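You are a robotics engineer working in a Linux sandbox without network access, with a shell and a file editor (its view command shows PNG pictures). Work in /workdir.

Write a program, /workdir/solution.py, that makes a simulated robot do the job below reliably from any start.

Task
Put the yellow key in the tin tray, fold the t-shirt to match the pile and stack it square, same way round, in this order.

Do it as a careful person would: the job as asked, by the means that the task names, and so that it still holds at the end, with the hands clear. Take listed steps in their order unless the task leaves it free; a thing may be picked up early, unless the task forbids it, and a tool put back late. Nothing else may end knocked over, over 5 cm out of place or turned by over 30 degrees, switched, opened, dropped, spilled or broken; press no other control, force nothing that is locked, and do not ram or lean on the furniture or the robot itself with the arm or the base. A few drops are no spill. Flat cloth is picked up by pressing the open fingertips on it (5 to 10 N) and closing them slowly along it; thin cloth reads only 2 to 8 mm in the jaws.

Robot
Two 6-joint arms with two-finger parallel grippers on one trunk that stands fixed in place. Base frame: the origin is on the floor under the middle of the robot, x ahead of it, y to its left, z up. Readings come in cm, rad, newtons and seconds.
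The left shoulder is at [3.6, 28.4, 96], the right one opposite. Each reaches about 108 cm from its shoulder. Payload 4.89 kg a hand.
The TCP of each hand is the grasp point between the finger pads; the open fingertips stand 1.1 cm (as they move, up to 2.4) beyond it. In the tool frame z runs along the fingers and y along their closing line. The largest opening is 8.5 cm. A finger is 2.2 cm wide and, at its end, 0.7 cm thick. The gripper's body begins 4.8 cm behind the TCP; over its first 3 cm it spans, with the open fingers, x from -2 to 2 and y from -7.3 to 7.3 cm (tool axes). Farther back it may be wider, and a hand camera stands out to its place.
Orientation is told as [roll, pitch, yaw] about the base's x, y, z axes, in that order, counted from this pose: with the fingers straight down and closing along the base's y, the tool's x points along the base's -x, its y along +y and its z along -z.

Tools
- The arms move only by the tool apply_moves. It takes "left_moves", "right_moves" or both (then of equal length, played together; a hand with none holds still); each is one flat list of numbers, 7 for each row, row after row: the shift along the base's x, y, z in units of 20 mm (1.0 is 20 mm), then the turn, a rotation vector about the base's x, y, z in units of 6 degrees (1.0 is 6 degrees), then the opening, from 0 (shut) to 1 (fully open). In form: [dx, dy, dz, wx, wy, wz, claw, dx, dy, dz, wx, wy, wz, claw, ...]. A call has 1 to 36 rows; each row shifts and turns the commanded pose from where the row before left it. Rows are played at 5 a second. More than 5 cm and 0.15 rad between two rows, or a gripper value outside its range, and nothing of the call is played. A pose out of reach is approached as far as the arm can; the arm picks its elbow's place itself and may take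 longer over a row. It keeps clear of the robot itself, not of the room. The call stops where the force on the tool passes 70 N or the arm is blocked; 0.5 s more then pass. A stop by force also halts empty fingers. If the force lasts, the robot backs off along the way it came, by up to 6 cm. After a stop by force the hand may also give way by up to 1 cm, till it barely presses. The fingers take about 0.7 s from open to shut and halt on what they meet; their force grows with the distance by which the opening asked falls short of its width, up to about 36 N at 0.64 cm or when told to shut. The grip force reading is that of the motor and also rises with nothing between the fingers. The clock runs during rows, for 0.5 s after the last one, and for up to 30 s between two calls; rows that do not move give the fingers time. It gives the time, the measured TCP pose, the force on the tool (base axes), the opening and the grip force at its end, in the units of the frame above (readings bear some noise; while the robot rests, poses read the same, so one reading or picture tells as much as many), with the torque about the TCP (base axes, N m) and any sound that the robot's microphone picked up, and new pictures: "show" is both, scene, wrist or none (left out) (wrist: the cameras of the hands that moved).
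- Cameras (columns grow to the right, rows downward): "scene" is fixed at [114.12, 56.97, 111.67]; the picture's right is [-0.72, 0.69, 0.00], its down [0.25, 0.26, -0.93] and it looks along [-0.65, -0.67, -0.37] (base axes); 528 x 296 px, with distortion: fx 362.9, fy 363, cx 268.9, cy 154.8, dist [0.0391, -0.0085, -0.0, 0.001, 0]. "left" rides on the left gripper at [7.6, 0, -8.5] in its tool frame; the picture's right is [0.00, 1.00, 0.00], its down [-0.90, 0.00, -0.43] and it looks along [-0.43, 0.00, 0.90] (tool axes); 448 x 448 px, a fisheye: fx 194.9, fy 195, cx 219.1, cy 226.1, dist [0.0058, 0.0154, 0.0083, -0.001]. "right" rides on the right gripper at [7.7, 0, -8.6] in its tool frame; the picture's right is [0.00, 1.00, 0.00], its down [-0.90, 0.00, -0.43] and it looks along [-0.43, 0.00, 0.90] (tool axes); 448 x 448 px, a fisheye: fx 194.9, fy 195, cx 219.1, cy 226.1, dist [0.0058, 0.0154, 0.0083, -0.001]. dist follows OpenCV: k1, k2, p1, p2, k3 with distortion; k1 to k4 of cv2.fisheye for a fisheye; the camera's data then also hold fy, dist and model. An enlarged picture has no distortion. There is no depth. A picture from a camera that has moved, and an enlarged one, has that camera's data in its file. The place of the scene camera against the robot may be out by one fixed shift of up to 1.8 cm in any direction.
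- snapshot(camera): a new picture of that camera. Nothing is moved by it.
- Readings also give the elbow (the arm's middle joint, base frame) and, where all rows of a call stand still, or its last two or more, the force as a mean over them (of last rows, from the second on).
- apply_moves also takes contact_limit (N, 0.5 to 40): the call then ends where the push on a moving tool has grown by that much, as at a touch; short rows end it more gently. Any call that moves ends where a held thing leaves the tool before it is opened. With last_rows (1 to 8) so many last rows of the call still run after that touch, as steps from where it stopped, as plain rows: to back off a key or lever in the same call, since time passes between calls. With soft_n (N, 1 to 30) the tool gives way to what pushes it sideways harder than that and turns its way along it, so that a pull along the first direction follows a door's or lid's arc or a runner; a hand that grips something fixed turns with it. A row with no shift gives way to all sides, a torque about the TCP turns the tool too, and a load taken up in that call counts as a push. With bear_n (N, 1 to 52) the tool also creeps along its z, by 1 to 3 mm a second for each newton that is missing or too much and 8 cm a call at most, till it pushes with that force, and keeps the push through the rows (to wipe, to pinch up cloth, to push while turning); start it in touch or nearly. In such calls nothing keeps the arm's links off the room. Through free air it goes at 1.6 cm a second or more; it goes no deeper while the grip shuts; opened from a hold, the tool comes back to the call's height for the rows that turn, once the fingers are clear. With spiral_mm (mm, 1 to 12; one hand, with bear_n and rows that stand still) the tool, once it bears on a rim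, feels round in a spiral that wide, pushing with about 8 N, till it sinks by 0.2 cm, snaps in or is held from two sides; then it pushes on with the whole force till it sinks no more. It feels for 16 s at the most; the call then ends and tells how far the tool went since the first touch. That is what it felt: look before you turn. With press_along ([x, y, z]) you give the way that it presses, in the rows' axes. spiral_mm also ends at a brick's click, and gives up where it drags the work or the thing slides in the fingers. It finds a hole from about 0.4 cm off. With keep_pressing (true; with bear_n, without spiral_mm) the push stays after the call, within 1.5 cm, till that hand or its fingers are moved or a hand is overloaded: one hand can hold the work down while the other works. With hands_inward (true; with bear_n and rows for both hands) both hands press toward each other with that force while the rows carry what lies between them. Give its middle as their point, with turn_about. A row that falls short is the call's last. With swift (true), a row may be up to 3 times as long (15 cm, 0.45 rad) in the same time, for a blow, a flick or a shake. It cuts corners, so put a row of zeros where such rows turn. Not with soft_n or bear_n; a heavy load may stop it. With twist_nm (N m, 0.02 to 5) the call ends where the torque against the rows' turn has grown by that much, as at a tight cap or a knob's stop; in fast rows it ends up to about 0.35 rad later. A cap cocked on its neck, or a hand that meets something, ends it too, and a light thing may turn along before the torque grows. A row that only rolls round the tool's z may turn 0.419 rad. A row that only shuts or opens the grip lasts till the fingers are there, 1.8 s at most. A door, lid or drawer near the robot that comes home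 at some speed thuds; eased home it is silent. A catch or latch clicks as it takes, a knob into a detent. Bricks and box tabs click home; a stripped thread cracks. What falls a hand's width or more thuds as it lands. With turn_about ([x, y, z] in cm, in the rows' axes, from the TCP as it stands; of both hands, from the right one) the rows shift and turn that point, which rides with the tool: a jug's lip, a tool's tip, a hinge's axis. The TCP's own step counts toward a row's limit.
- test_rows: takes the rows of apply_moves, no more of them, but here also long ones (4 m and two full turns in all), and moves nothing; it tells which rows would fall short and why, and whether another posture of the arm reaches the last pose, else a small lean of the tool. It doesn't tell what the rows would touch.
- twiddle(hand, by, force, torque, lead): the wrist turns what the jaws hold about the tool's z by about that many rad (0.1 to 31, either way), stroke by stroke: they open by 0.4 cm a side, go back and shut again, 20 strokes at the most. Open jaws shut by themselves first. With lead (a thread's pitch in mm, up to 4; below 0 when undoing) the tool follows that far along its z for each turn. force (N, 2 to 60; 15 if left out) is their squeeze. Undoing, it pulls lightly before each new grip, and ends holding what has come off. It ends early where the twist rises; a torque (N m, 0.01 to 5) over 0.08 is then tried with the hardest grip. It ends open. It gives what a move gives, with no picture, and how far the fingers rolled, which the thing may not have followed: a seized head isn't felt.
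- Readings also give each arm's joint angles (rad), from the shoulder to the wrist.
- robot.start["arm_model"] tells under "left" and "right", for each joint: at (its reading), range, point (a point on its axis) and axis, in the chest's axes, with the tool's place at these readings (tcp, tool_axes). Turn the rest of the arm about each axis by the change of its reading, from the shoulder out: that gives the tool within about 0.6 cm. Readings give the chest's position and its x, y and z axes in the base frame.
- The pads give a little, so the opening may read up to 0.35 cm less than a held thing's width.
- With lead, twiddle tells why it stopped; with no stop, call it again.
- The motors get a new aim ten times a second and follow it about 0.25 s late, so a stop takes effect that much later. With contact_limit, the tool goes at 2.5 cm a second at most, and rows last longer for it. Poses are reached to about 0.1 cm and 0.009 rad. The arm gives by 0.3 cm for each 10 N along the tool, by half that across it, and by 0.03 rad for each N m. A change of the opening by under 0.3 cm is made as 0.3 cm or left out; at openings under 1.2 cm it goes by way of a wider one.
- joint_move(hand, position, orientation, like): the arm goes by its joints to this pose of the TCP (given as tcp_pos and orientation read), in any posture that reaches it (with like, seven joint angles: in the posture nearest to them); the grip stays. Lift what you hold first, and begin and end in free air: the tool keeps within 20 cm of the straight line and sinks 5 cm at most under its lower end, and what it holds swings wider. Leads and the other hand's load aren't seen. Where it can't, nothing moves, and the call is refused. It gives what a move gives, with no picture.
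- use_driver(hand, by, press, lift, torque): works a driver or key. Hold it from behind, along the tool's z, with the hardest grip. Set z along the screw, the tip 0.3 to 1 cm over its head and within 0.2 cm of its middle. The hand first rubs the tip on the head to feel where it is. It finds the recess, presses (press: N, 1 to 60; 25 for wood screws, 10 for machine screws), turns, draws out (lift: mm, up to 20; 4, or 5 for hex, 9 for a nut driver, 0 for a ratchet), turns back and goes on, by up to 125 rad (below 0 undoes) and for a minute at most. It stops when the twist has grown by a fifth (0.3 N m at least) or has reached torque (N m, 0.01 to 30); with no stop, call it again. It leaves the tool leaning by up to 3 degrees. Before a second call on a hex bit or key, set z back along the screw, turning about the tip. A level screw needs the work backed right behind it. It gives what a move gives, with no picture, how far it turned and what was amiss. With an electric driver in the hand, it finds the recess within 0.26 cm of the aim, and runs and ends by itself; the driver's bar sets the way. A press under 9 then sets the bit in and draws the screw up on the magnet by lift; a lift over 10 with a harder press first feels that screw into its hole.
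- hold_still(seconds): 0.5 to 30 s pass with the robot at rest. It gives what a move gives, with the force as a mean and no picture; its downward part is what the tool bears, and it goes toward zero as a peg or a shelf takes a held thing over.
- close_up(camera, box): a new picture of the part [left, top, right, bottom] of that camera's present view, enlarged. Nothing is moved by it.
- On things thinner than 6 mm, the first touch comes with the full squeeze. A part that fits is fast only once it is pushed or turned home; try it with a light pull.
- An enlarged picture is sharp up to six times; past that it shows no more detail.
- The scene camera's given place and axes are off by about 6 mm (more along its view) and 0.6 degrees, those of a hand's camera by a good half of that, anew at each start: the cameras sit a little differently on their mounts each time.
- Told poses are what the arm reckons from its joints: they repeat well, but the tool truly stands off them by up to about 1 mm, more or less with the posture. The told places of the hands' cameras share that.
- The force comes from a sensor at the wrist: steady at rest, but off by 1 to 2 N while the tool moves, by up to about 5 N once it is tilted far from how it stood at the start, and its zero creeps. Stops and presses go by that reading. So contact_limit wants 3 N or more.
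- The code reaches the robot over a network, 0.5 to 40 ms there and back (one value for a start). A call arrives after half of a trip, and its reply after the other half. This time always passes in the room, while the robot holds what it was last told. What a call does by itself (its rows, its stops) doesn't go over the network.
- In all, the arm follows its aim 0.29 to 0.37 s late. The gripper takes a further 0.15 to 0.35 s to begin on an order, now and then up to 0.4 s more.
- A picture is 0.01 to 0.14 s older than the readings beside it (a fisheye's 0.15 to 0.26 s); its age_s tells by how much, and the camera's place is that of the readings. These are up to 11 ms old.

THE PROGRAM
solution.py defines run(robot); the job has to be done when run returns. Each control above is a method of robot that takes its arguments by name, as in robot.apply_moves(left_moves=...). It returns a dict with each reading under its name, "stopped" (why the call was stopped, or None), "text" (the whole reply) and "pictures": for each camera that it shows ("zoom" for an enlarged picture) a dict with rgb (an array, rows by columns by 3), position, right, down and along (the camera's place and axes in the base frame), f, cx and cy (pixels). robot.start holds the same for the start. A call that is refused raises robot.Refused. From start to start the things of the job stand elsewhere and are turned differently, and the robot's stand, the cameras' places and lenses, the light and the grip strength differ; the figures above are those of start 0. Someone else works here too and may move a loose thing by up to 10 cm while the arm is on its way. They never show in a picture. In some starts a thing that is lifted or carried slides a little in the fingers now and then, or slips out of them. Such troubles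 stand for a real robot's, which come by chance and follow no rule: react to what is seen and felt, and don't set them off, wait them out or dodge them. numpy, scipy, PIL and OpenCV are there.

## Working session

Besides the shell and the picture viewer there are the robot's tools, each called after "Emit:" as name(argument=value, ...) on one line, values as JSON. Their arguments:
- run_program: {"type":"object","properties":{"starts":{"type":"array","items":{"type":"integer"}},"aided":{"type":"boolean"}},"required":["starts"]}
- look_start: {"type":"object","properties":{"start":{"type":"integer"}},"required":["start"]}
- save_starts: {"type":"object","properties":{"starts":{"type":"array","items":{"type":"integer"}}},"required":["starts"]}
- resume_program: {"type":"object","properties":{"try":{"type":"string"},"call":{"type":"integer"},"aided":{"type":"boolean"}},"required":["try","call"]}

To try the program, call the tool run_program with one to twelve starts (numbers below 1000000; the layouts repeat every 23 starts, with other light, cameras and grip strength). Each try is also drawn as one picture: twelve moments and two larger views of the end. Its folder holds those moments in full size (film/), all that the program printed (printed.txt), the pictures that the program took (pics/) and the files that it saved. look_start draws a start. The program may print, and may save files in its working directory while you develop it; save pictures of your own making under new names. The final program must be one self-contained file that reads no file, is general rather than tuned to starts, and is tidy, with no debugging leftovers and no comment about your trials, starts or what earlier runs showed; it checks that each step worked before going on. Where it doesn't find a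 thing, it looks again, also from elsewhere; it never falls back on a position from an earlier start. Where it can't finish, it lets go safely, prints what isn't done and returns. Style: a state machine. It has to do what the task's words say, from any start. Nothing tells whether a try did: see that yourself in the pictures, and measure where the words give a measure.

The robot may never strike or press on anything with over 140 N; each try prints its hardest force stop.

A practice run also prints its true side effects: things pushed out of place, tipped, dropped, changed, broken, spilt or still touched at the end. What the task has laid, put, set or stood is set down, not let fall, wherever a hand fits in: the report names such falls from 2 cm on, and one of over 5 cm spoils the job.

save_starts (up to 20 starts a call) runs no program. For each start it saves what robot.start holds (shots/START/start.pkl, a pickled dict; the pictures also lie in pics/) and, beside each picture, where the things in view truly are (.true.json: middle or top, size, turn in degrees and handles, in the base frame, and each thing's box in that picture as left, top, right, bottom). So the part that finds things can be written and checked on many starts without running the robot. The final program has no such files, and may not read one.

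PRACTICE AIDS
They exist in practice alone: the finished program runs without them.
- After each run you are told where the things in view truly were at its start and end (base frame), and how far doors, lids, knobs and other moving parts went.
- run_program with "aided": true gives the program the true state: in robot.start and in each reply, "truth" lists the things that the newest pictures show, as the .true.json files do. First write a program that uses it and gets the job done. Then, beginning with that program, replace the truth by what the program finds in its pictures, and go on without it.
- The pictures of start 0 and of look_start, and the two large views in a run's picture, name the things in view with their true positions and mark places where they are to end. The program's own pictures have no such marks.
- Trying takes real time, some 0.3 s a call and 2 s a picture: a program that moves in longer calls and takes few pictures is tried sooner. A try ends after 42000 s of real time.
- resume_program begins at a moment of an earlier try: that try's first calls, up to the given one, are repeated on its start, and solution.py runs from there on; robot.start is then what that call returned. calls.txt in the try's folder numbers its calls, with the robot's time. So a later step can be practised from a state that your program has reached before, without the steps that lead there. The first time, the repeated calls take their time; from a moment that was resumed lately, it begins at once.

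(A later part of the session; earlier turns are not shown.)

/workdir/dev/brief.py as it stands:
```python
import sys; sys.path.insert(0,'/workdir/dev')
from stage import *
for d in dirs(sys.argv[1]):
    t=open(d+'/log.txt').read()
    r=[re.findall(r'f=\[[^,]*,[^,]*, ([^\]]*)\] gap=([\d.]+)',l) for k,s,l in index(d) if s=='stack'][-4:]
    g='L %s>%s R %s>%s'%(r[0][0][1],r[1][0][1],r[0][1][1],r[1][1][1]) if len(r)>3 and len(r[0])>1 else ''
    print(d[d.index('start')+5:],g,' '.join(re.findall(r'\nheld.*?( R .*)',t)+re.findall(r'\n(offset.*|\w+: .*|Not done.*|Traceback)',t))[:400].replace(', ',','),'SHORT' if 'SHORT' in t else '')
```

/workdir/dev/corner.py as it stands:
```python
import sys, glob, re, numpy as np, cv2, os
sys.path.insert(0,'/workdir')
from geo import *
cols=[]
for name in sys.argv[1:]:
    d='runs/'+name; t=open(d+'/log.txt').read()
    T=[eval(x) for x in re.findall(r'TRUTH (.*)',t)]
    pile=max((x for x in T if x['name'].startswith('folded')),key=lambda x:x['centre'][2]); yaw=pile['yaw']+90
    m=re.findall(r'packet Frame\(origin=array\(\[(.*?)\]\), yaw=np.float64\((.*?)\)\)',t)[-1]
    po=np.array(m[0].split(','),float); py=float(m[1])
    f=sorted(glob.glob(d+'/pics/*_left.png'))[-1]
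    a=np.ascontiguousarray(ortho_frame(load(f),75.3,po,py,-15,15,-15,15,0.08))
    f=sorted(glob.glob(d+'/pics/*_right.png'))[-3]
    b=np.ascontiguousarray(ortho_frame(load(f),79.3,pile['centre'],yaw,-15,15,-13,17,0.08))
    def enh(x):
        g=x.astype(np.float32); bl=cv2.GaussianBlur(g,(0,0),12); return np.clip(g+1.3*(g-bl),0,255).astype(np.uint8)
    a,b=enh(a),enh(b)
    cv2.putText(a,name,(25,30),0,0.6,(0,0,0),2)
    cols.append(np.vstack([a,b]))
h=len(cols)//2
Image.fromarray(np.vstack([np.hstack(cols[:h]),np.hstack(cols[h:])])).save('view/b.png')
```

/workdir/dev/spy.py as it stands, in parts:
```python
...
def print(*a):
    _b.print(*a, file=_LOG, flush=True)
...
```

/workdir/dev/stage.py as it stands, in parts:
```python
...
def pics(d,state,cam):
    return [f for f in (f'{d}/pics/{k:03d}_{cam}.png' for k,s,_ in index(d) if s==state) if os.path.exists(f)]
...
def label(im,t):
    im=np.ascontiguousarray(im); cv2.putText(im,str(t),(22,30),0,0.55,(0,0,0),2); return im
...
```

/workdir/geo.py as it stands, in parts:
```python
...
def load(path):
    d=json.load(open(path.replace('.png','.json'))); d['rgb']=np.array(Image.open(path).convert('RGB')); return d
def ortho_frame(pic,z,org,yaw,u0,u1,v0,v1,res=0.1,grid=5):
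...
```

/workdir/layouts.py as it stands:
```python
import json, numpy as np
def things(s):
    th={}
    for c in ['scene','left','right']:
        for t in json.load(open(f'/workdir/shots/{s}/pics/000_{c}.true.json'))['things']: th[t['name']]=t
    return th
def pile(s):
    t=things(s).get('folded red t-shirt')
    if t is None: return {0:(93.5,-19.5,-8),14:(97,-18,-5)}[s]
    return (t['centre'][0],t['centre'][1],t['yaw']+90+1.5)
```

Emit:
run_program(starts=[57,63,64,67,54,50,61,68,58,65,48,69], aided=true)

```text
start 57: the program ran to its end; ended at 149 s after 70 calls; force stops 0; side effects: none; picture: runs/033_start57/film.png
truly, at the start (base frame, cm): yellow key middle [60.2, -10.1, 74.9], turned 3.0 degrees; key tray top [60.0, -22.0, 74.4], turned -90.0 degrees; red t-shirt middle [83.2, 28.0, 74.2], its own corners (two of the hem, then the upper outer ends) [[56.6, 10.7, 74.2], [57.9, 47.1, 74.3], [96.9, 54.9, 74.3], [94.9, 0.1, 74.3]], the middle of its top edge [105.6, 27.1, 74.2], 100% lying open; tin tray middle [60.0, -22.0, 75.1], turned -90.0 degrees
truly, at the end (base frame, cm): yellow key middle [59.4, -22.1, 75.3], turned 0.0 degrees; key tray top [60.0, -22.0, 74.4], turned -90.0 degrees; red t-shirt middle [86.0, -18.8, 79.8], its own corners (two of the hem, then the upper outer ends) [[94.0, -12.5, 78.7], [86.0, -22.2, 79.1], [83.7, -22.0, 79.3], [85.3, -22.7, 80.6]], the middle of its top edge [94.1, -23.8, 79.2], 23% lying open; folded red t-shirt middle [85.4, -17.7, 77.1], turned -110.0 degrees; folded red t-shirt middle [85.0, -18.3, 75.0], turned -112.0 degrees; tin tray middle [60.0, -22.0, 75.1], turned -90.0 degrees

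start 63: the program ran to its end; ended at 129 s after 59 calls; force stops 0; side effects: none; picture: runs/033_start63/film.png
truly, at the start (base frame, cm): yellow key middle [67.9, -19.0, 74.9], turned 48.0 degrees; key tray top [60.0, -32.0, 74.4], turned -90.0 degrees; red t-shirt middle [83.6, 19.0, 74.2], its own corners (two of the hem, then the upper outer ends) [[56.3, 2.8, 74.2], [59.1, 39.1, 74.3], [98.3, 45.4, 74.3], [94.2, -9.3, 74.3]], the middle of its top edge [105.9, 17.3, 74.2], 100% lying open; tin tray middle [60.0, -32.0, 75.1], turned -90.0 degrees; folded red t-shirt middle [93.7, -27.3, 77.1], turned -84.0 degrees; folded red t-shirt middle [94.0, -27.7, 75.0], turned -87.0 degrees
truly, at the end (base frame, cm): yellow key middle [59.6, -31.5, 75.3], turned 2.0 degrees; key tray top [60.0, -32.0, 74.4], turned -90.0 degrees; red t-shirt middle [92.3, -27.0, 79.3], its own corners (two of the hem, then the upper outer ends) [[103.5, -17.9, 78.7], [103.5, -32.9, 78.3], [94.8, -25.3, 78.2], [95.5, -31.8, 79.7]], the middle of its top edge [104.3, -26.3, 78.9], 29% lying open; folded red t-shirt middle [93.7, -27.3, 77.1], turned -84.0 degrees; folded red t-shirt middle [94.0, -27.7, 75.0], turned -87.0 degrees; switch carton middle [67.0, 77.0, 74.9], turned -96.0 degrees

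start 64: the program ran to its end; ended at 124 s after 60 calls; force stops 0; side effects: none; picture: runs/033_start64/film.png
truly, at the start (base frame, cm): yellow key middle [60.3, -18.5, 74.9], turned 97.0 degrees; key tray top [59.6, -29.1, 74.4], turned -141.0 degrees; red t-shirt middle [79.0, 18.0, 74.2], its own corners (two of the hem, then the upper outer ends) [[54.3, -1.8, 74.2], [51.9, 34.6, 74.3], [89.9, 46.2, 74.3], [93.4, -8.5, 74.3]], the middle of its top edge [101.4, 19.5, 74.2], 100% lying open; tin tray middle [59.6, -29.1, 75.1], turned -141.0 degrees; folded red t-shirt middle [90.1, -29.8, 77.1], turned -91.0 degrees; folded red t-shirt middle [89.8, -30.8, 75.0], turned -94.0 degrees
truly, at the end (base frame, cm): yellow key middle [59.3, -29.0, 75.3], turned 132.0 degrees; key tray top [59.6, -29.1, 74.4], turned -141.0 degrees; red t-shirt middle [89.8, -30.4, 79.2], its own corners (two of the hem, then the upper outer ends) [[101.1, -22.5, 78.7], [100.2, -39.5, 78.1], [92.8, -30.7, 78.2], [92.3, -34.4, 79.5]], the middle of its top edge [102.1, -29.9, 78.4], 30% lying open; folded red t-shirt middle [90.1, -29.8, 77.1], turned -91.0 degrees; folded red t-shirt middle [89.8, -30.8, 75.0], turned -94.0 degrees; switch carton middle [67.0, 77.0, 74.9], turned -96.0 degrees; tin tray middle [59.6, -29.1, 75.1], turned -141.0 degrees

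start 67: the program ran to its end; ended at 129 s after 59 calls; force stops 0; side effects: none; picture: runs/033_start67/film.png
truly, at the start (base frame, cm): yellow key middle [67.2, -3.7, 74.9], turned -78.0 degrees; key tray top [60.0, -27.0, 74.4], turned -90.0 degrees; red t-shirt middle [76.6, 23.6, 74.2], its own corners (two of the hem, then the upper outer ends) [[50.7, 5.3, 74.2], [50.6, 41.7, 74.3], [89.2, 51.1, 74.3], [89.4, -3.8, 74.3]], the middle of its top edge [99.0, 23.7, 74.2], 100% lying open; tin tray middle [60.0, -27.0, 75.1], turned -90.0 degrees; folded red t-shirt middle [90.8, -22.3, 77.1], turned -80.0 degrees; folded red t-shirt middle [91.0, -22.5, 75.0], turned -83.0 degrees
truly, at the end (base frame, cm): yellow key middle [60.2, -27.0, 75.3], turned -2.0 degrees; key tray top [60.0, -27.0, 74.4], turned -90.0 degrees; red t-shirt middle [90.4, -23.5, 79.1], its own corners (two of the hem, then the upper outer ends) [[99.2, -12.2, 78.7], [103.0, -28.1, 78.1], [90.3, -21.8, 78.2], [94.6, -26.9, 79.0]], the middle of its top edge [102.5, -21.7, 78.9], 30% lying open; folded red t-shirt middle [90.8, -22.3, 77.1], turned -80.0 degrees; folded red t-shirt middle [91.0, -22.5, 75.0], turned -83.0 degrees; switch carton middle [67.0, 82.0, 74.9], turned -96.0 degrees; tin tray middle [60.0, -27.0, 75.1], turned -90.0 degrees

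start 54: the program ran to its end; ended at 125 s after 59 calls; force stops 0; side effects: none; picture: runs/033_start54/film.png
truly, at the start (base frame, cm): yellow key middle [69.5, 9.0, 74.9], turned 40.0 degrees; key tray top [65.0, -12.0, 74.4], turned -90.0 degrees; red t-shirt middle [90.3, 34.3, 74.2], its own corners (two of the hem, then the upper outer ends) [[63.1, 18.0, 74.2], [65.7, 54.4, 74.3], [105.0, 60.8, 74.3], [100.9, 6.0, 74.3]], the middle of its top edge [112.6, 32.7, 74.2], 100% lying open; tin tray middle [65.0, -12.0, 75.1], turned -90.0 degrees; folded red t-shirt middle [89.7, -9.4, 77.1], turned -106.0 degrees; folded red t-shirt middle [89.3, -10.3, 75.0], turned -108.0 degrees
truly, at the end (base frame, cm): yellow key middle [64.9, -11.8, 75.3], turned -2.0 degrees; key tray top [65.0, -12.0, 74.4], turned -90.0 degrees; red t-shirt middle [89.3, -9.1, 79.3], its own corners (two of the hem, then the upper outer ends) [[101.6, -7.6, 78.6], [97.2, -16.4, 78.3], [91.8, -6.4, 78.2], [92.4, -13.7, 79.0]], the middle of its top edge [101.3, -12.4, 78.8], 29% lying open; folded red t-shirt middle [89.7, -9.4, 77.1], turned -106.0 degrees; folded red t-shirt middle [89.3, -10.3, 75.0], turned -108.0 degrees; tin tray middle [65.0, -12.0, 75.1], turned -90.0 degrees

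start 50: the program ran to its end; ended at 128 s after 59 calls; force stops 0; side effects: none; picture: runs/033_start50/film.png
truly, at the start (base frame, cm): yellow key middle [49.8, -9.5, 74.9], turned -152.0 degrees; key tray top [55.0, -27.0, 74.4], turned -90.0 degrees; red t-shirt middle [78.4, 20.3, 74.2], its own corners (two of the hem, then the upper outer ends) [[50.5, 5.2, 74.2], [54.7, 41.4, 74.2], [94.2, 46.1, 74.3], [87.8, -8.5, 74.3]], the middle of its top edge [100.6, 17.7, 74.2], 100% lying open; tin tray middle [55.0, -27.0, 75.1], turned -90.0 degrees; folded red t-shirt middle [86.2, -23.1, 77.1], turned -107.0 degrees; folded red t-shirt middle [85.8, -23.9, 75.0], turned -110.0 degrees
truly, at the end (base frame, cm): yellow key middle [55.2, -27.3, 75.3], turned 178.0 degrees; key tray top [55.0, -27.0, 74.4], turned -90.0 degrees; red t-shirt middle [85.6, -22.5, 79.3], its own corners (two of the hem, then the upper outer ends) [[97.3, -17.1, 78.7], [93.0, -32.2, 78.3], [89.1, -20.0, 78.3], [88.0, -28.8, 79.4]], the middle of its top edge [97.5, -27.1, 78.2], 29% lying open; folded red t-shirt middle [86.2, -23.1, 77.1], turned -107.0 degrees; folded red t-shirt middle [85.8, -23.9, 75.0], turned -110.0 degrees; switch carton middle [62.0, 82.0, 74.9], turned -96.0 degrees; tin tray middle [55.0, -27.0, 75.1], turned -90.0 degrees

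start 61: the program ran to its end; ended at 149 s after 67 calls; force stops 0; side effects: none; picture: runs/033_start61/film.png
truly, at the start (base frame, cm): yellow key middle [60.9, -8.1, 74.9], turned 20.0 degrees; key tray top [60.0, -22.0, 74.4], turned -90.0 degrees; red t-shirt middle [77.4, 25.1, 74.2], its own corners (two of the hem, then the upper outer ends) [[51.9, 6.2, 74.2], [51.0, 42.7, 74.3], [89.4, 52.9, 74.3], [90.8, -2.0, 74.3]], the middle of its top edge [99.8, 25.7, 74.2], 100% lying open; tin tray middle [60.0, -22.0, 75.1], turned -90.0 degrees; folded red t-shirt middle [85.4, -21.5, 77.1], turned -107.0 degrees; folded red t-shirt middle [85.0, -22.4, 75.0], turned -109.0 degrees
truly, at the end (base frame, cm): yellow key middle [60.0, -22.1, 75.3], turned 0.0 degrees; key tray top [60.0, -22.0, 74.4], turned -90.0 degrees; red t-shirt middle [85.6, -21.3, 79.4], its own corners (two of the hem, then the upper outer ends) [[98.6, -17.4, 78.7], [94.2, -28.1, 78.3], [87.8, -18.2, 78.2], [88.4, -27.3, 80.2]], the middle of its top edge [97.3, -24.7, 78.2], 28% lying open; folded red t-shirt middle [85.4, -21.5, 77.1], turned -107.0 degrees; folded red t-shirt middle [85.0, -22.4, 75.0], turned -109.0 degrees; tin tray middle [60.0, -22.0, 75.1], turned -90.0 degrees

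start 68: the program ran to its end; ended at 128 s after 59 calls; force stops 0; side effects: none; picture: runs/033_start68/film.png
truly, at the start (base frame, cm): yellow key middle [57.2, -12.0, 74.9], turned -127.0 degrees; key tray top [55.0, -27.0, 74.4], turned -90.0 degrees; red t-shirt middle [80.1, 23.1, 74.2], its own corners (two of the hem, then the upper outer ends) [[55.7, 2.7, 74.2], [52.7, 39.1, 74.3], [90.5, 51.5, 74.3], [95.0, -3.2, 74.3]], the middle of its top edge [102.4, 24.9, 74.2], 100% lying open; tin tray middle [55.0, -27.0, 75.1], turned -90.0 degrees; folded red t-shirt middle [82.1, -27.7, 77.1], turned -77.0 degrees; folded red t-shirt middle [82.3, -27.8, 75.0], turned -80.0 degrees
truly, at the end (base frame, cm): yellow key middle [54.6, -27.0, 75.3], turned 179.0 degrees; key tray top [55.0, -27.0, 74.4], turned -90.0 degrees; red t-shirt middle [82.2, -28.4, 79.4], its own corners (two of the hem, then the upper outer ends) [[91.0, -18.1, 78.8], [91.6, -31.1, 78.3], [83.2, -25.1, 78.3], [87.0, -32.0, 79.7]], the middle of its top edge [94.4, -25.1, 78.1], 29% lying open; folded red t-shirt middle [82.1, -27.7, 77.1], turned -77.0 degrees; folded red t-shirt middle [82.3, -27.8, 75.0], turned -80.0 degrees; tin tray middle [55.0, -27.0, 75.1], turned -90.0 degrees; switch carton middle [62.0, 82.0, 74.9], turned -96.0 degrees

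start 58: the program ran to its end; ended at 140 s after 66 calls; force stops 0; side effects: none; picture: runs/033_start58/film.png
truly, at the start (base frame, cm): yellow key middle [57.2, 2.5, 74.9], turned -94.0 degrees; key tray top [60.0, -17.0, 74.4], turned -90.0 degrees; red t-shirt middle [80.7, 34.6, 74.2], its own corners (two of the hem, then the upper outer ends) [[54.8, 16.3, 74.2], [54.7, 52.7, 74.3], [93.3, 62.1, 74.3], [93.5, 7.2, 74.3]], the middle of its top edge [103.1, 34.7, 74.2], 100% lying open; tin tray middle [60.0, -17.0, 75.1], turned -90.0 degrees; folded red t-shirt middle [87.0, -17.1, 77.1], turned -80.0 degrees
truly, at the end (base frame, cm): yellow key middle [59.7, -16.7, 75.3], turned 180.0 degrees; key tray top [60.0, -17.0, 74.4], turned -90.0 degrees; red t-shirt middle [87.1, -16.9, 79.4], its own corners (two of the hem, then the upper outer ends) [[98.0, -9.0, 78.2], [96.4, -18.2, 78.3], [88.9, -13.0, 78.2], [91.7, -20.3, 79.7]], the middle of its top edge [99.1, -14.4, 78.9], 27% lying open; folded red t-shirt middle [87.0, -17.1, 77.1], turned -80.0 degrees; folded red t-shirt middle [87.3, -17.2, 75.0], turned -83.0 degrees; tin tray middle [60.0, -17.0, 75.1], turned -90.0 degrees

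start 65: the program ran to its end; ended at 127 s after 59 calls; force stops 0; side effects: none; picture: runs/033_start65/film.png
truly, at the start (base frame, cm): yellow key middle [63.8, -14.2, 74.9], turned -135.0 degrees; key tray top [60.0, -27.0, 74.4], turned -90.0 degrees; red t-shirt middle [83.9, 25.5, 74.2], its own corners (two of the hem, then the upper outer ends) [[55.7, 11.0, 74.2], [60.7, 47.1, 74.3], [100.2, 50.9, 74.3], [92.7, -3.5, 74.3]], the middle of its top edge [106.1, 22.4, 74.2], 100% lying open; tin tray middle [60.0, -27.0, 75.1], turned -90.0 degrees; folded red t-shirt middle [87.5, -22.5, 77.1], turned -86.0 degrees; folded red t-shirt middle [87.5, -23.1, 75.0], turned -89.0 degrees
truly, at the end (base frame, cm): yellow key middle [59.6, -26.8, 75.3], turned 180.0 degrees; key tray top [60.0, -27.0, 74.4], turned -90.0 degrees; red t-shirt middle [87.0, -22.7, 79.4], its own corners (two of the hem, then the upper outer ends) [[96.8, -13.3, 78.7], [97.8, -28.7, 78.3], [89.2, -19.6, 78.2], [89.6, -27.7, 79.4]], the middle of its top edge [99.3, -21.6, 78.8], 27% lying open; folded red t-shirt middle [87.5, -22.5, 77.1], turned -86.0 degrees; folded red t-shirt middle [87.5, -23.1, 75.0], turned -89.0 degrees; tin tray middle [60.0, -27.0, 75.1], turned -90.0 degrees; switch carton middle [67.0, 82.0, 74.9], turned -96.0 degrees

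start 48: the program ran to its end; ended at 122 s after 59 calls; force stops 0; side effects: none; picture: runs/033_start48/film.png
truly, at the start (base frame, cm): yellow key middle [55.8, 2.7, 74.9], turned 175.0 degrees; key tray top [55.0, -17.0, 74.4], turned -90.0 degrees; red t-shirt middle [79.2, 31.9, 74.2], its own corners (two of the hem, then the upper outer ends) [[51.4, 16.6, 74.2], [55.4, 52.8, 74.3], [94.8, 57.8, 74.3], [88.8, 3.2, 74.3]], the middle of its top edge [101.5, 29.5, 74.2], 100% lying open; tin tray middle [55.0, -17.0, 75.1], turned -90.0 degrees; folded red t-shirt middle [81.7, -15.3, 77.1], turned -101.0 degrees; folded red t-shirt middle [81.3, -16.7, 75.0], turned -104.0 degrees
truly, at the end (base frame, cm): yellow key middle [54.9, -16.8, 75.3], turned 180.0 degrees; red t-shirt middle [80.6, -15.0, 79.5], its own corners (two of the hem, then the upper outer ends) [[92.5, -15.8, 78.5], [88.4, -20.9, 78.8], [83.0, -10.8, 78.2], [83.2, -20.5, 79.6]], the middle of its top edge [92.5, -18.1, 78.8], 27% lying open; folded red t-shirt middle [81.7, -15.3, 77.1], turned -101.0 degrees; folded red t-shirt middle [81.3, -16.7, 75.0], turned -104.0 degrees; tin tray middle [55.0, -17.0, 75.1], turned -90.0 degrees

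start 69: the program ran to its end; ended at 131 s after 59 calls; force stops 0; side effects: none; picture: runs/033_start69/film.png
truly, at the start (base frame, cm): yellow key middle [67.5, -15.9, 74.9], turned 66.0 degrees; key tray top [65.0, -27.0, 74.4], turned -90.0 degrees; red t-shirt middle [88.1, 22.1, 74.2], its own corners (two of the hem, then the upper outer ends) [[63.5, 2.0, 74.2], [60.9, 38.3, 74.3], [98.7, 50.4, 74.3], [102.8, -4.4, 74.3]], the middle of its top edge [110.4, 23.7, 74.2], 100% lying open; tin tray middle [65.0, -27.0, 75.1], turned -90.0 degrees; folded red t-shirt middle [91.4, -22.3, 77.1], turned -92.0 degrees; folded red t-shirt middle [91.1, -23.4, 75.0], turned -95.0 degrees
truly, at the end (base frame, cm): yellow key middle [64.9, -26.9, 75.3], turned 0.0 degrees; key tray top [65.0, -27.0, 74.4], turned -90.0 degrees; red t-shirt middle [92.1, -21.6, 79.5], its own corners (two of the hem, then the upper outer ends) [[103.0, -18.9, 78.8], [99.9, -23.6, 78.5], [92.7, -23.8, 79.5], [96.2, -22.8, 80.1]], the middle of its top edge [104.2, -22.3, 77.3], 28% lying open; folded red t-shirt middle [91.4, -22.3, 77.1], turned -92.0 degrees; folded red t-shirt middle [91.1, -23.4, 75.0], turned -95.0 degrees; tin tray middle [65.0, -27.0, 75.1], turned -90.0 degrees
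```

```bash
cd /workdir; python3 dev/brief.py 033; python3 dev/table.py 033; python3 dev/measure.py 033
```

```text
48   R 10.0 start -12.0 height 24.4 end 8.4 offset 0.1 outline [[-11.6,11.4],[-9.8,10.4]] 
50   R 9.4 start -12.0 height 24.4 end 8.4 offset 0.8 outline [[-11.6,12.0],[-10.2,10.8]] 
54   R 9.6 start -12.0 height 24.4 end 8.4 offset 0.9 outline [[-10.8,12.2],[-10.2,10.6]] 
57   R 10.8 start -12.0 height 24.4 end 8.4 fold_hem: a hand did not get where it was sent offset -1.2 outline [[-10.4,11.4],[-10.8,10.0]] 
58   R 9.5 start -12.0 height 24.4 end 8.4 take_key: the key is not in the fingers offset 0.2 outline [[-10.4,12.4],[-10.2,10.6]] 
61   R 9.4 start -12.0 height 24.4 end 8.4 take_key: the key is not in the fingers offset 0.9 outline [[-10.4,12.0],[-9.8,10.2]] 
63   R 9.3 start -6.8 height 26.9 end 8.4 offset 0.9 outline [[-12.2,11.2],[-11.0,11.2]] 
64   R 9.7 start -9.0 height 26.4 end 8.4 offset 0.4 outline [[-10.4,12.0],[-11.6,10.2]] 
65   R 9.4 start -12.0 height 24.4 end 8.4 offset 0.2 outline [[-10.6,12.2],[-10.6,10.2]] 
67   R 9.3 start -10.5 height 24.9 end 8.4 offset -0.2 outline [[-11.0,11.8],[-12.0,10.6]] 
68   R 9.5 start -11.8 height 24.4 end 8.4 offset -0.3 outline [[-10.4,12.4],[-11.0,9.8]] 
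69   R 10.1 start -12.0 height 24.4 end 8.4 offset 1.4 outline [[-10.4,12.0],[-9.2,11.2]] 
033/48  L2  yaw -11 R 10.0 strip 19.0 21.2 pk 21.2 held -9.2 -8.2 gap 0.65 0.55 [-17,-25,-16]    end 8.4 FL  8.5 FR -11.2 NL 10.1 NR  -8.5 off  0.1 W 19.7 82.9
033/57  L11 yaw -20 R 10.8 strip 20.8 13.8 pk 21.2 held -9.0 -7.5 gap 0.52 0.68 [-2,-25,-28]     end 8.4 FL  9.2 FR -12.0 NL  9.4 NR  -8.6 off -1.2 W 21.2 82.4
033/58  L12 yaw  10 R  9.5 strip 19.0 21.0 pk 21.2 held -8.9 -8.0 gap 0.72 0.47 [-13,-16,7]      end 8.4 FL  9.4 FR -10.6 NL  9.9 NR  -9.5 off  0.2 W 20.0 82.1
033/50  L4  yaw -17 R  9.4 strip 20.4 21.0 pk 21.6 held -9.2 -8.6 gap 0.68 0.68 [-13,-26,-23]    end 8.4 FL  9.6 FR -11.6 NL 11.1 NR  -8.7 off  0.8 W 21.2 81.6
033/69  L0  yaw  -2 R 10.1 strip 19.0 21.4 pk 21.2 held -8.7 -8.1 gap 0.48 0.44 [-11,-30,-9]     end 8.4 FL  9.7 FR -10.5 NL 10.6 NR  -7.3 off  1.4 W 20.2 82.8
033/65  L19 yaw   4 R  9.4 strip 19.4 21.6 pk 21.4 held -8.5 -8.5 gap 0.68 0.68 [-20,-17,2]      end 8.4 FL  9.7 FR -11.3 NL 10.4 NR  -9.4 off  0.2 W 21.0 82.1
033/64  L18 yaw  -1 R  9.7 strip 19.0 20.4 pk 20.8 held -8.8 -8.1 gap 0.64 0.75 [-10,-15,-5]     end 8.4 FL  9.9 FR -13.1 NL 10.2 NR -10.9 off  0.4 W 23.0 81.8
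033/68  L22 yaw  13 R  9.5 strip 19.2 20.2 pk 20.6 held -8.4 -8.0 gap 0.68 0.72 [-35,0,12]       end 8.4 FL 10.1 FR -11.6 NL  9.6 NR -11.2 off -0.3 W 21.6 82.1
033/61  L15 yaw -17 R  9.4 strip 19.6 21.4 pk 21.4 held -8.6 -8.3 gap 0.65 0.65 [-13,-26,-21]    end 8.4 FL 10.3 FR -10.7 NL  9.8 NR  -9.6 off  0.9 W 21.0 81.8
033/67  L21 yaw  10 R  9.3 strip 19.4 20.8 pk 21.0 held -8.5 -8.2 gap 0.72 0.72 [-17,-19,7]      end 8.4 FL 10.6 FR -11.9 NL  9.7 NR -12.4 off -0.2 W 22.5 81.5
033/63  L17 yaw   6 R  9.3 strip 19.4 20.8 pk 21.0 held -8.8 -8.1 gap 0.49 0.72 [-12,-21,0]      end 8.4 FL 11.0 FR -11.9 NL 10.5 NR  -8.8 off  0.9 W 22.9 81.8
033/54  L8  yaw -16 R  9.6 strip 20.0 21.0 pk 21.4 held -8.9 -8.3 gap 0.68 0.68 [13,-30,-29]     end 8.4 FL 11.3 FR -10.9 NL 10.6 NR  -8.7 off  0.9 W 22.2 82.2
48 {} L [10.4 10.1 10.8] R [-10.9 -11.   -9.4] w 21.9 | true u -10.4 11.9 v -11.2 10.1 c [-1.1  0.1] neck [11.1 -0.7] top 82.9
50 {} L [11.1 11.2 11.6] R [-11.4 -11.1  -9.8] w 23.0 | true u -10.8 11.5 v -11.6 11.1 c [-0.7  0.4] neck [12.  -0.5] top 81.6
54 {} L [11.  10.6 10.6] R [-11.2 -11.4 -10.6] w 22.4 | true u -11.7 10.8 v -10.9 11.3 c [-0.5  0.2] neck [12.   0.3] top 82.2
57 {} L [9.8 9.3 8.7] R [-12.5 -11.8 -10.2] w 22.3 | true u -9.6 10.8 v -12.0 9.4 c [ 0.9 -0.8] neck [10.3 -2.8] top 82.4
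58 {} L [11.1 10.1  9.8] R [-11.  -11.1  -9.8] w 22.2 | true u -10.1 13.0 v -10.6 9.9 c [0.1 0.2] neck [12.4  0.6] top 82.1
61 {} L [11.  10.6 10.1] R [-10.4 -11.   -9.8] w 22.0 | true u -9.9 11.6 v -10.7 10.3 c [0.1 0.2] neck [12.3  0.4] top 81.8
63 {} L [11.1 10.9 11.6] R [-10.4 -11.4 -10. ] w 23.6 | true u -11.0 10.9 v -11.9 11.0 c [-1.4  0.4] neck [10.6 -0.1] top 81.8
64 {} L [10.8 10.5 10.5] R [-12.9 -12.3 -10.5] w 24.0 | true u -9.8 10.7 v -13.1 10.2 c [-0.3 -0.6] neck [12.   0.1] top 81.8
65 {} L [ 9.8 10.1 10.4] R [-11.7 -11.4 -10.4] w 22.2 | true u -10.1 11.3 v -11.3 10.4 c [-0.5 -0.2] neck [11.8  0.1] top 82.1
67 {} L [10.1 10.1  9.7] R [-12.7 -13.4 -13. ] w 23.7 | true u -10.5 11.7 v -12.4 10.6 c [-0.6 -1.1] neck [11.6 -1.4] top 81.5
68 {} L [9.7 9.9 9.6] R [-12.4 -12.1 -11.8] w 22.7 | true u -10.0 11.6 v -11.6 10.1 c [-0.1 -0.7] neck [12.6 -0.2] top 82.1
69 {} L [11.2 10.8 10. ] R [-10.5 -11.5  -9.9] w 23.3 | true u -11.5 12.3 v -10.5 10.6 c [0.7 0.7] neck [12.8  0.4] top 82.8
```

View /workdir/view/a.png

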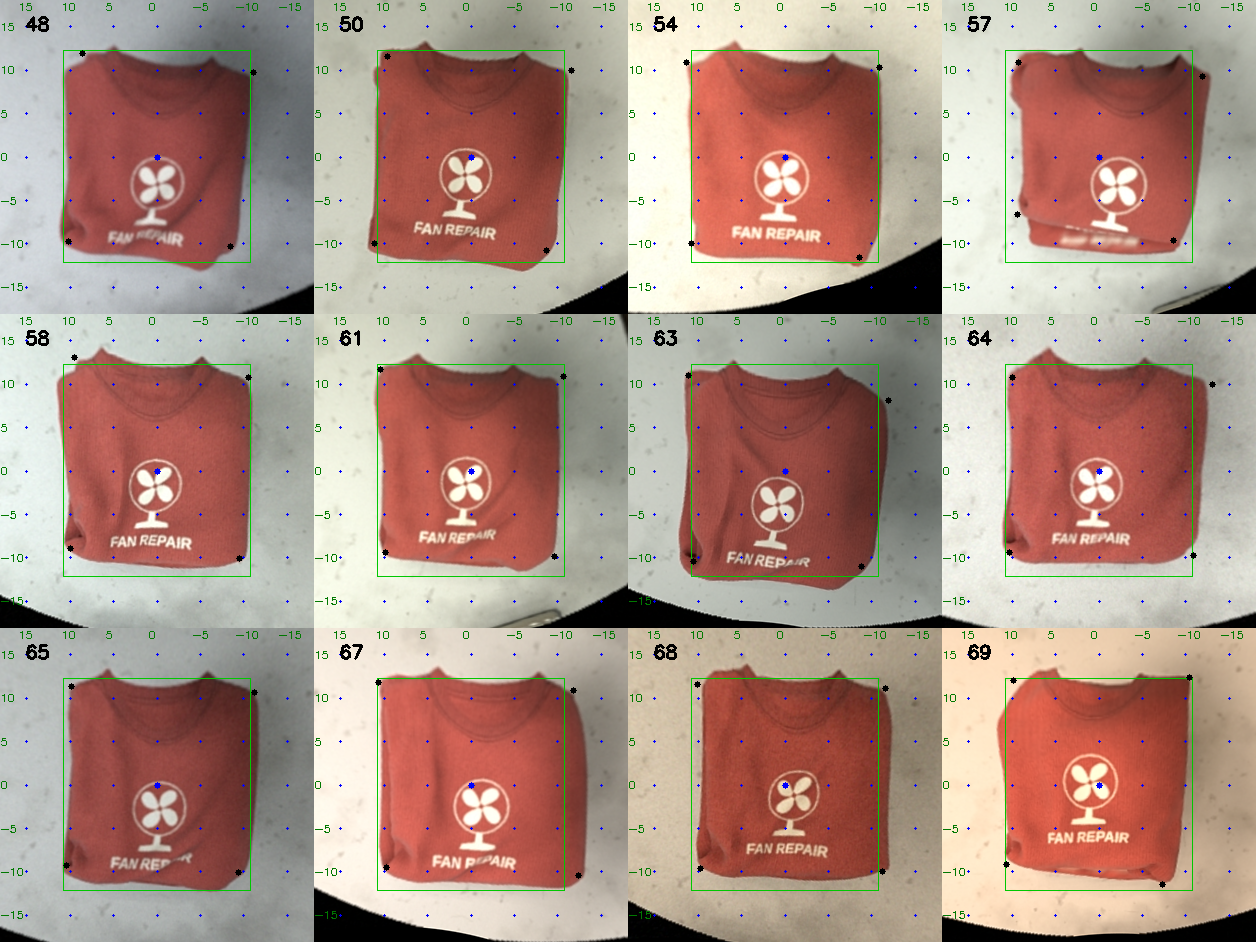

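```bash
cd /workdir; cp -r src src_v33; sed -n '/STATE see_strip/,/STATE stack/p' runs/033_start57/log.txt | cut -c1-520; python3 dev/corner.py 033_start57 033_start69 033_start48 033_start58 033_start64 033_start67 033_start50 033_start61
```

```text
STATE see_strip 59.6
  #27 t=62.1 real=8 l [82.2, 27.8, 107.1] o=[0, -10, 0] f=[0.2, -0.3, 0.0] gap=8.52 gf=0.1   PIC
   top_z 76.8 c [83.5, 27.1, 74.7]
edges [ -9.9 -10.1 -10.1 -10.1 -10.5 -10.7] [10.1 10.1 10.1 10.3 10.3 10.5]
past 0.3 3.0
strip [55.7 27.6 74.2] -1.5 7.8 [[57.4, 35.4, 74.2], [56.6, 19.8, 74.2]]
STATE fold_hem 62.1
  #28 t=65.8 real=23 l [57.4, 35.4, 78.0] o=[0, 0, -91] f=[0.7, -0.3, 0.3] gap=3.56 gf=0.1 | r [56.6, 19.8, 78.0] o=[0, 0, 89] f=[0.3, -0.4, 0.6] gap=3.64 gf=0.0   
  #29 t=67.3 real=60 l [57.4, 35.4, 77.1] o=[0, 0, -91] f=[-0.6, -0.5, 3.1] gap=3.56 gf=0.5 STOP stopped in row 4 (left hand): the force on the tool changed by as much as was asked; the c  
  #30 t=68.8 real=71 r [56.7, 19.8, 77.0] o=[0, 0, 89] f=[0.6, -0.5, 2.6] gap=3.64 gf=0.1 STOP stopped in row 5 (right hand): the force on the tool changed by as much as was asked; the   
  #31 t=71.7 real=139 l [59.2, 35.4, 77.2] o=[0, 0, -91] f=[-1.4, 0.5, 5.1] gap=0.23 gf=7.8 | r [58.3, 19.8, 77.0] o=[0, 0, 89] f=[-1.9, -0.1, 6.8] gap=0.12 gf=28.2   
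  #32 t=73.5 real=64 l [49.5, 35.1, 80.3] o=[0, 0, -91] f=[0.0, -0.5, -0.7] gap=0.2 gf=6.4 | r [48.8, 19.4, 80.2] o=[-4, 0, 89] f=[0.0, -0.3, 0.0] gap=0.0 gf=20.7 STOP stopped in row 4 (right hand): the held thing left the tool; the commanded pose is now the  PIC
   top_z 78.1 c [75.6, 28.3, 74.8]
fold_hem: a hand did not get where it was sent
TROUBLE Trouble('a hand did not get where it was sent')
  #33 t=74.4 real=33 l [54.3, 35.1, 80.2] o=[-1, 0, -91] f=[-0.4, 0.5, -0.1] gap=0.2 gf=5.8   
  #34 t=76.0 real=56 l [54.3, 35.1, 78.0] o=[-1, 0, -91] f=[0.2, -0.3, 1.0] gap=0.2 gf=5.8   
  #35 t=77.5 real=61 l [54.3, 35.1, 78.0] o=[-1, 0, -91] f=[-0.1, 0.0, 0.3] gap=3.41 gf=0.1   
  #36 t=78.7 real=32 l [52.2, 35.1, 90.1] o=[0, 0, -91] f=[0.7, -0.1, -0.6] gap=3.41 gf=0.1 | r [46.8, 19.4, 92.1] o=[-4, 0, 89] f=[-0.1, -0.4, -0.4] gap=0.0 gf=20.7   
STATE see_strip 78.7
  #37 t=82.2 real=13 l [86.0, 31.9, 107.1] o=[0, -10, 0] f=[-0.6, -0.4, -0.3] gap=8.52 gf=0.1   PIC
   top_z 77.4 c [75.7, 28.3, 74.7]
edges [-10.5 -10.5 -10.3 -10.5 -10.7  -5.9] [10.3 10.3 10.3 10.3 10.1  7.9]
past -0.2 13.0
strip [55.8 26.2 74.2] 5.3 8.2 [[56.8, 34.5, 74.2], [57.4, 18.1, 74.2]]
STATE fold_hem 82.2
  #38 t=85.8 real=21 l [56.8, 34.6, 78.0] o=[0, 0, -85] f=[-0.2, -0.1, 0.4] gap=3.6 gf=0.0 | r [57.3, 18.1, 78.1] o=[0, 0, 95] f=[-0.1, 0.1, 0.0] gap=3.6 gf=0.1   
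  #39 t=87.2 real=61 l [56.8, 34.6, 77.0] o=[0, 0, -85] f=[-0.4, -0.1, 2.3] gap=3.6 gf=0.4 STOP stopped in row 5 (left hand): the force on the tool changed by as much as was asked; the c  
  #40 t=88.7 real=67 r [57.4, 18.1, 77.0] o=[0, 0, 95] f=[0.1, -0.3, 2.5] gap=3.6 gf=0.0 STOP stopped in row 5 (right hand): the force on the tool changed by as much as was asked; the   
  #41 t=91.4 real=170 l [58.6, 34.8, 77.0] o=[0, 0, -85] f=[-1.4, -1.3, 6.5] gap=0.36 gf=27.9 | r [59.2, 18.3, 77.0] o=[0, 0, 95] f=[-2.1, -0.1, 6.4] gap=0.4 gf=27.6   
  #42 t=96.5 real=222 l [52.8, 34.2, 94.3] o=[-1, 0, -85] f=[-0.5, -0.7, 0.0] gap=0.33 gf=27.6 | r [54.2, 17.8, 94.2] o=[1, 0, 95] f=[-0.1, 0.0, 0.0] gap=0.4 gf=27.6   PIC
   top_z 94.0 c [55.3, 26.9, 79.6]
far 18.3 middle [1.6 1.7] neck 17.6 share 1.0
  #43 t=98.9 real=106 l [65.8, 37.6, 78.5] o=[-25, 0, -83] f=[0.1, 0.0, 0.1] gap=0.33 gf=28.2 | r [67.2, 21.1, 78.8] o=[4, -6, 98] f=[0.2, -0.3, 1.0] gap=0.4 gf=28.6   
rise [0.1 0.5]
  #44 t=100.6 real=83 l [70.2, 38.3, 78.6] o=[-25, 0, -83] f=[0.5, -0.4, -0.5] gap=2.24 gf=0.1 | r [71.6, 21.7, 79.2] o=[4, -5, 98] f=[0.2, -0.2, 0.2] gap=2.2 gf=0.1   
  #45 t=101.6 real=44 l [68.2, 38.3, 85.6] o=[-25, 0, -83] f=[0.2, 0.2, -1.6] gap=2.24 gf=0.1 | r [69.6, 21.7, 86.1] o=[4, -5, 98] f=[0.2, -0.2, -0.8] gap=2.2 gf=0.1   
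STATE see_packet 101.6
  #46 t=105.5 real=18 l [64.4, 27.2, 97.1] o=[0, -10, 0] f=[-0.2, -0.6, -0.1] gap=8.48 gf=0.0 | r [89.4, -16.7, 100.4] o=[0, -10, 0] f=[0.0, 0.4, 0.0] gap=8.52 gf=0.1   PIC
   top_z 80.8 c [59.2, 28.0, 75.5]
packet Frame(origin=array([58.80680805, 27.76971207, 74.16      ]), yaw=np.float64(7.592719050417724)) [21.2 21.2] pile Frame(origin=array([ 84.97318641, -18.30192967,  77.46      ]), yaw=np.float64(-20.314619202810622))
STATE stack 105.5
```

View /workdir/view/b.png

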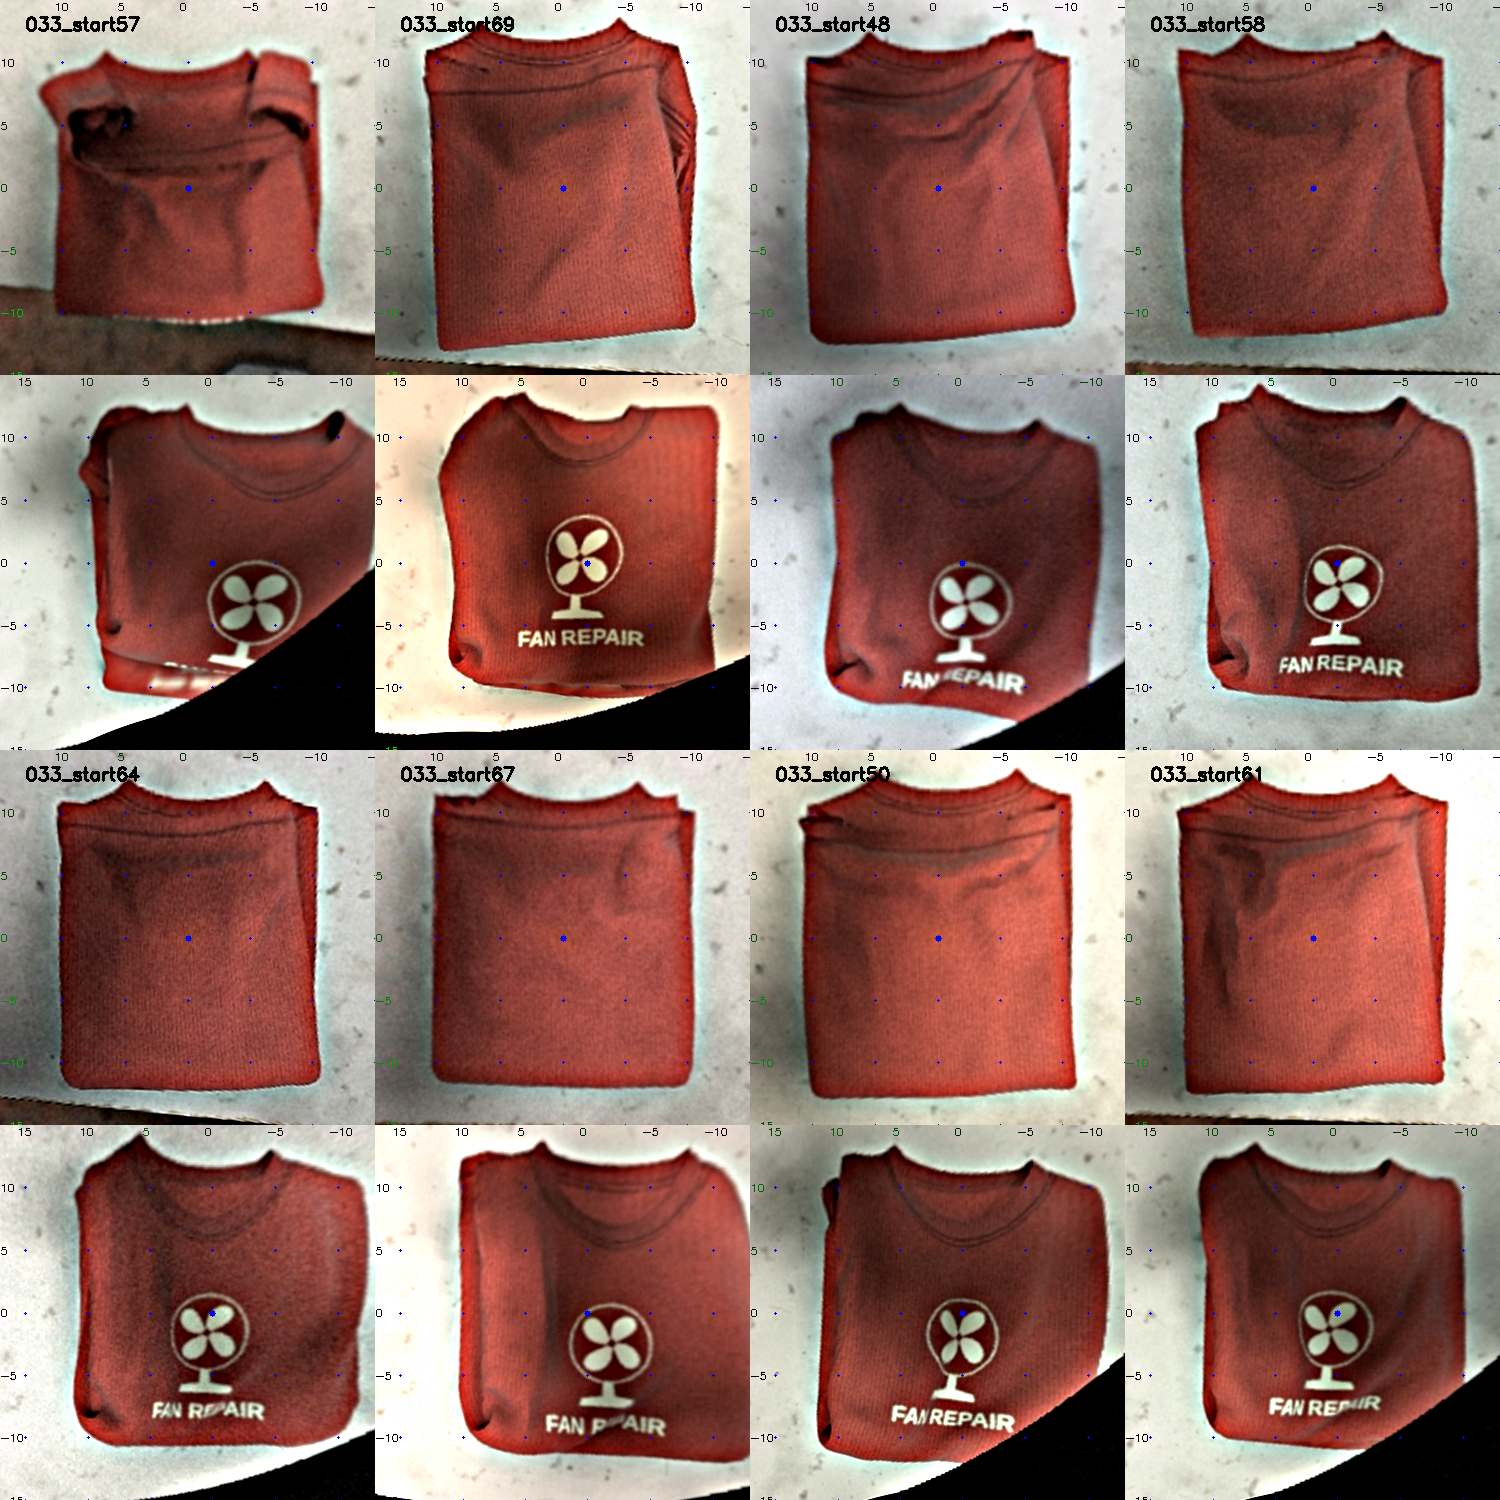

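```bash
cd /workdir; cat > /tmp/v.py <<'E'
import sys; sys.path.insert(0,'/workdir/dev')
from stage import *
d='runs/033_start57'
fs=pics(d,'see_strip','left'); print(fs, pics(d,'fold_hem','left'))
ims=[label(ortho_frame(load(f),74.6,(57,28),0,-16,52,-20,20,0.09),f[-12:]) for f in fs]
g=[np.array(Image.open(f).convert('RGB').resize((378,378))) for f in (pics(d,'fold_hem','left')[0],pics(d,'fold_hem','right')[0])]
g=np.vstack(g); H=ims[0].shape[0]; g=cv2.resize(g,(378,H))
Image.fromarray(np.hstack(ims+[g])).save('view/a.png')
E
python3 /tmp/v.py; for r in 028 029 030 031 032 033; do for d in runs/${r}_start*; do sed -n '/STATE fold_hem/,/STATE see_packet/p' $d/log.txt | grep -E "gap=0\.[0-9]+" | head -1 | grep -oE "gap=0\.[0-9]+" | tr '\n' ' ' | sed 's/gap=//g' | tr -d '\n'; echo -n "| "; done; echo; done; grep -h "held thing left" runs/0{2,3}*/log.txt | wc -l;  grep -l "held thing left" runs/0{2,3}*/log.txt
```

```text
['runs/033_start57/pics/037_left.png', 'runs/033_start57/pics/051_left.png'] ['runs/033_start57/pics/045_left.png', 'runs/033_start57/pics/059_left.png']
0.35 0.38 | 0.33 0.2 | 0.39 0.44 | 0.37 0.37 | 0.45 0.48 | 0.32 0.32 | 0.28 0.28 | 0.33 0.41 | 0.35 0.27 | 0.44 0.4 | 0.49 0.42 | 0.2 0.25 | 
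0.32 0.49 | 0.26 0.26 | 0.41 0.43 | 0.2 0.2 | 0.35 0.24 | 0.39 0.48 | 0.24 0.28 | 0.27 0.31 | 0.29 0.4 | 0.44 0.32 | 0.42 0.27 | 0.31 0.2 | 
0.36 0.26 | 0.29 0.4 | 0.38 0.64 | 0.4 0.32 | 0.39 0.53 | 0.29 0.36 | 0.33 0.36 | 0.28 0.32 | 0.4 0.36 | 0.35 0.35 | 0.35 0.35 | 0.36 0.53 | 
0.35 0.44 | 0.27 0.32 | 0.44 0.35 | 0.27 0.31 | 0.35 0.29 | 0.27 0.39 | 0.39 0.76 | 0.49 0.42 | 0.34 0.27 | 0.27 0.49 | 0.39 0.43 | | 
0.29 0.36 | 0.35 0.48 | 0.31 0.27 | 0.32 0.32 | 0.46 0.42 | 0.3 0.27 | 0.28 0.43 | 0.36 0.29 | 0.41 0.33 | 0.32 0.35 | 0.45 0.35 | 0.43 0.65 | 
0.41 0.36 | 0.27 0.19 | 0.28 0.28 | 0.23 0.12 | 0.47 0.47 | 0.23 0.27 | 0.46 0.34 | 0.35 0.35 | 0.36 0.41 | 0.42 0.3 | 0.28 0.33 | 0.28 0.28 | 
8
runs/025_start15/log.txt
runs/027_start17/log.txt
runs/029_start12/log.txt
runs/030_start70/log.txt
runs/032_start30/log.txt
runs/032_start34/log.txt
runs/033_start57/log.txt
runs/033_start61/log.txt
```

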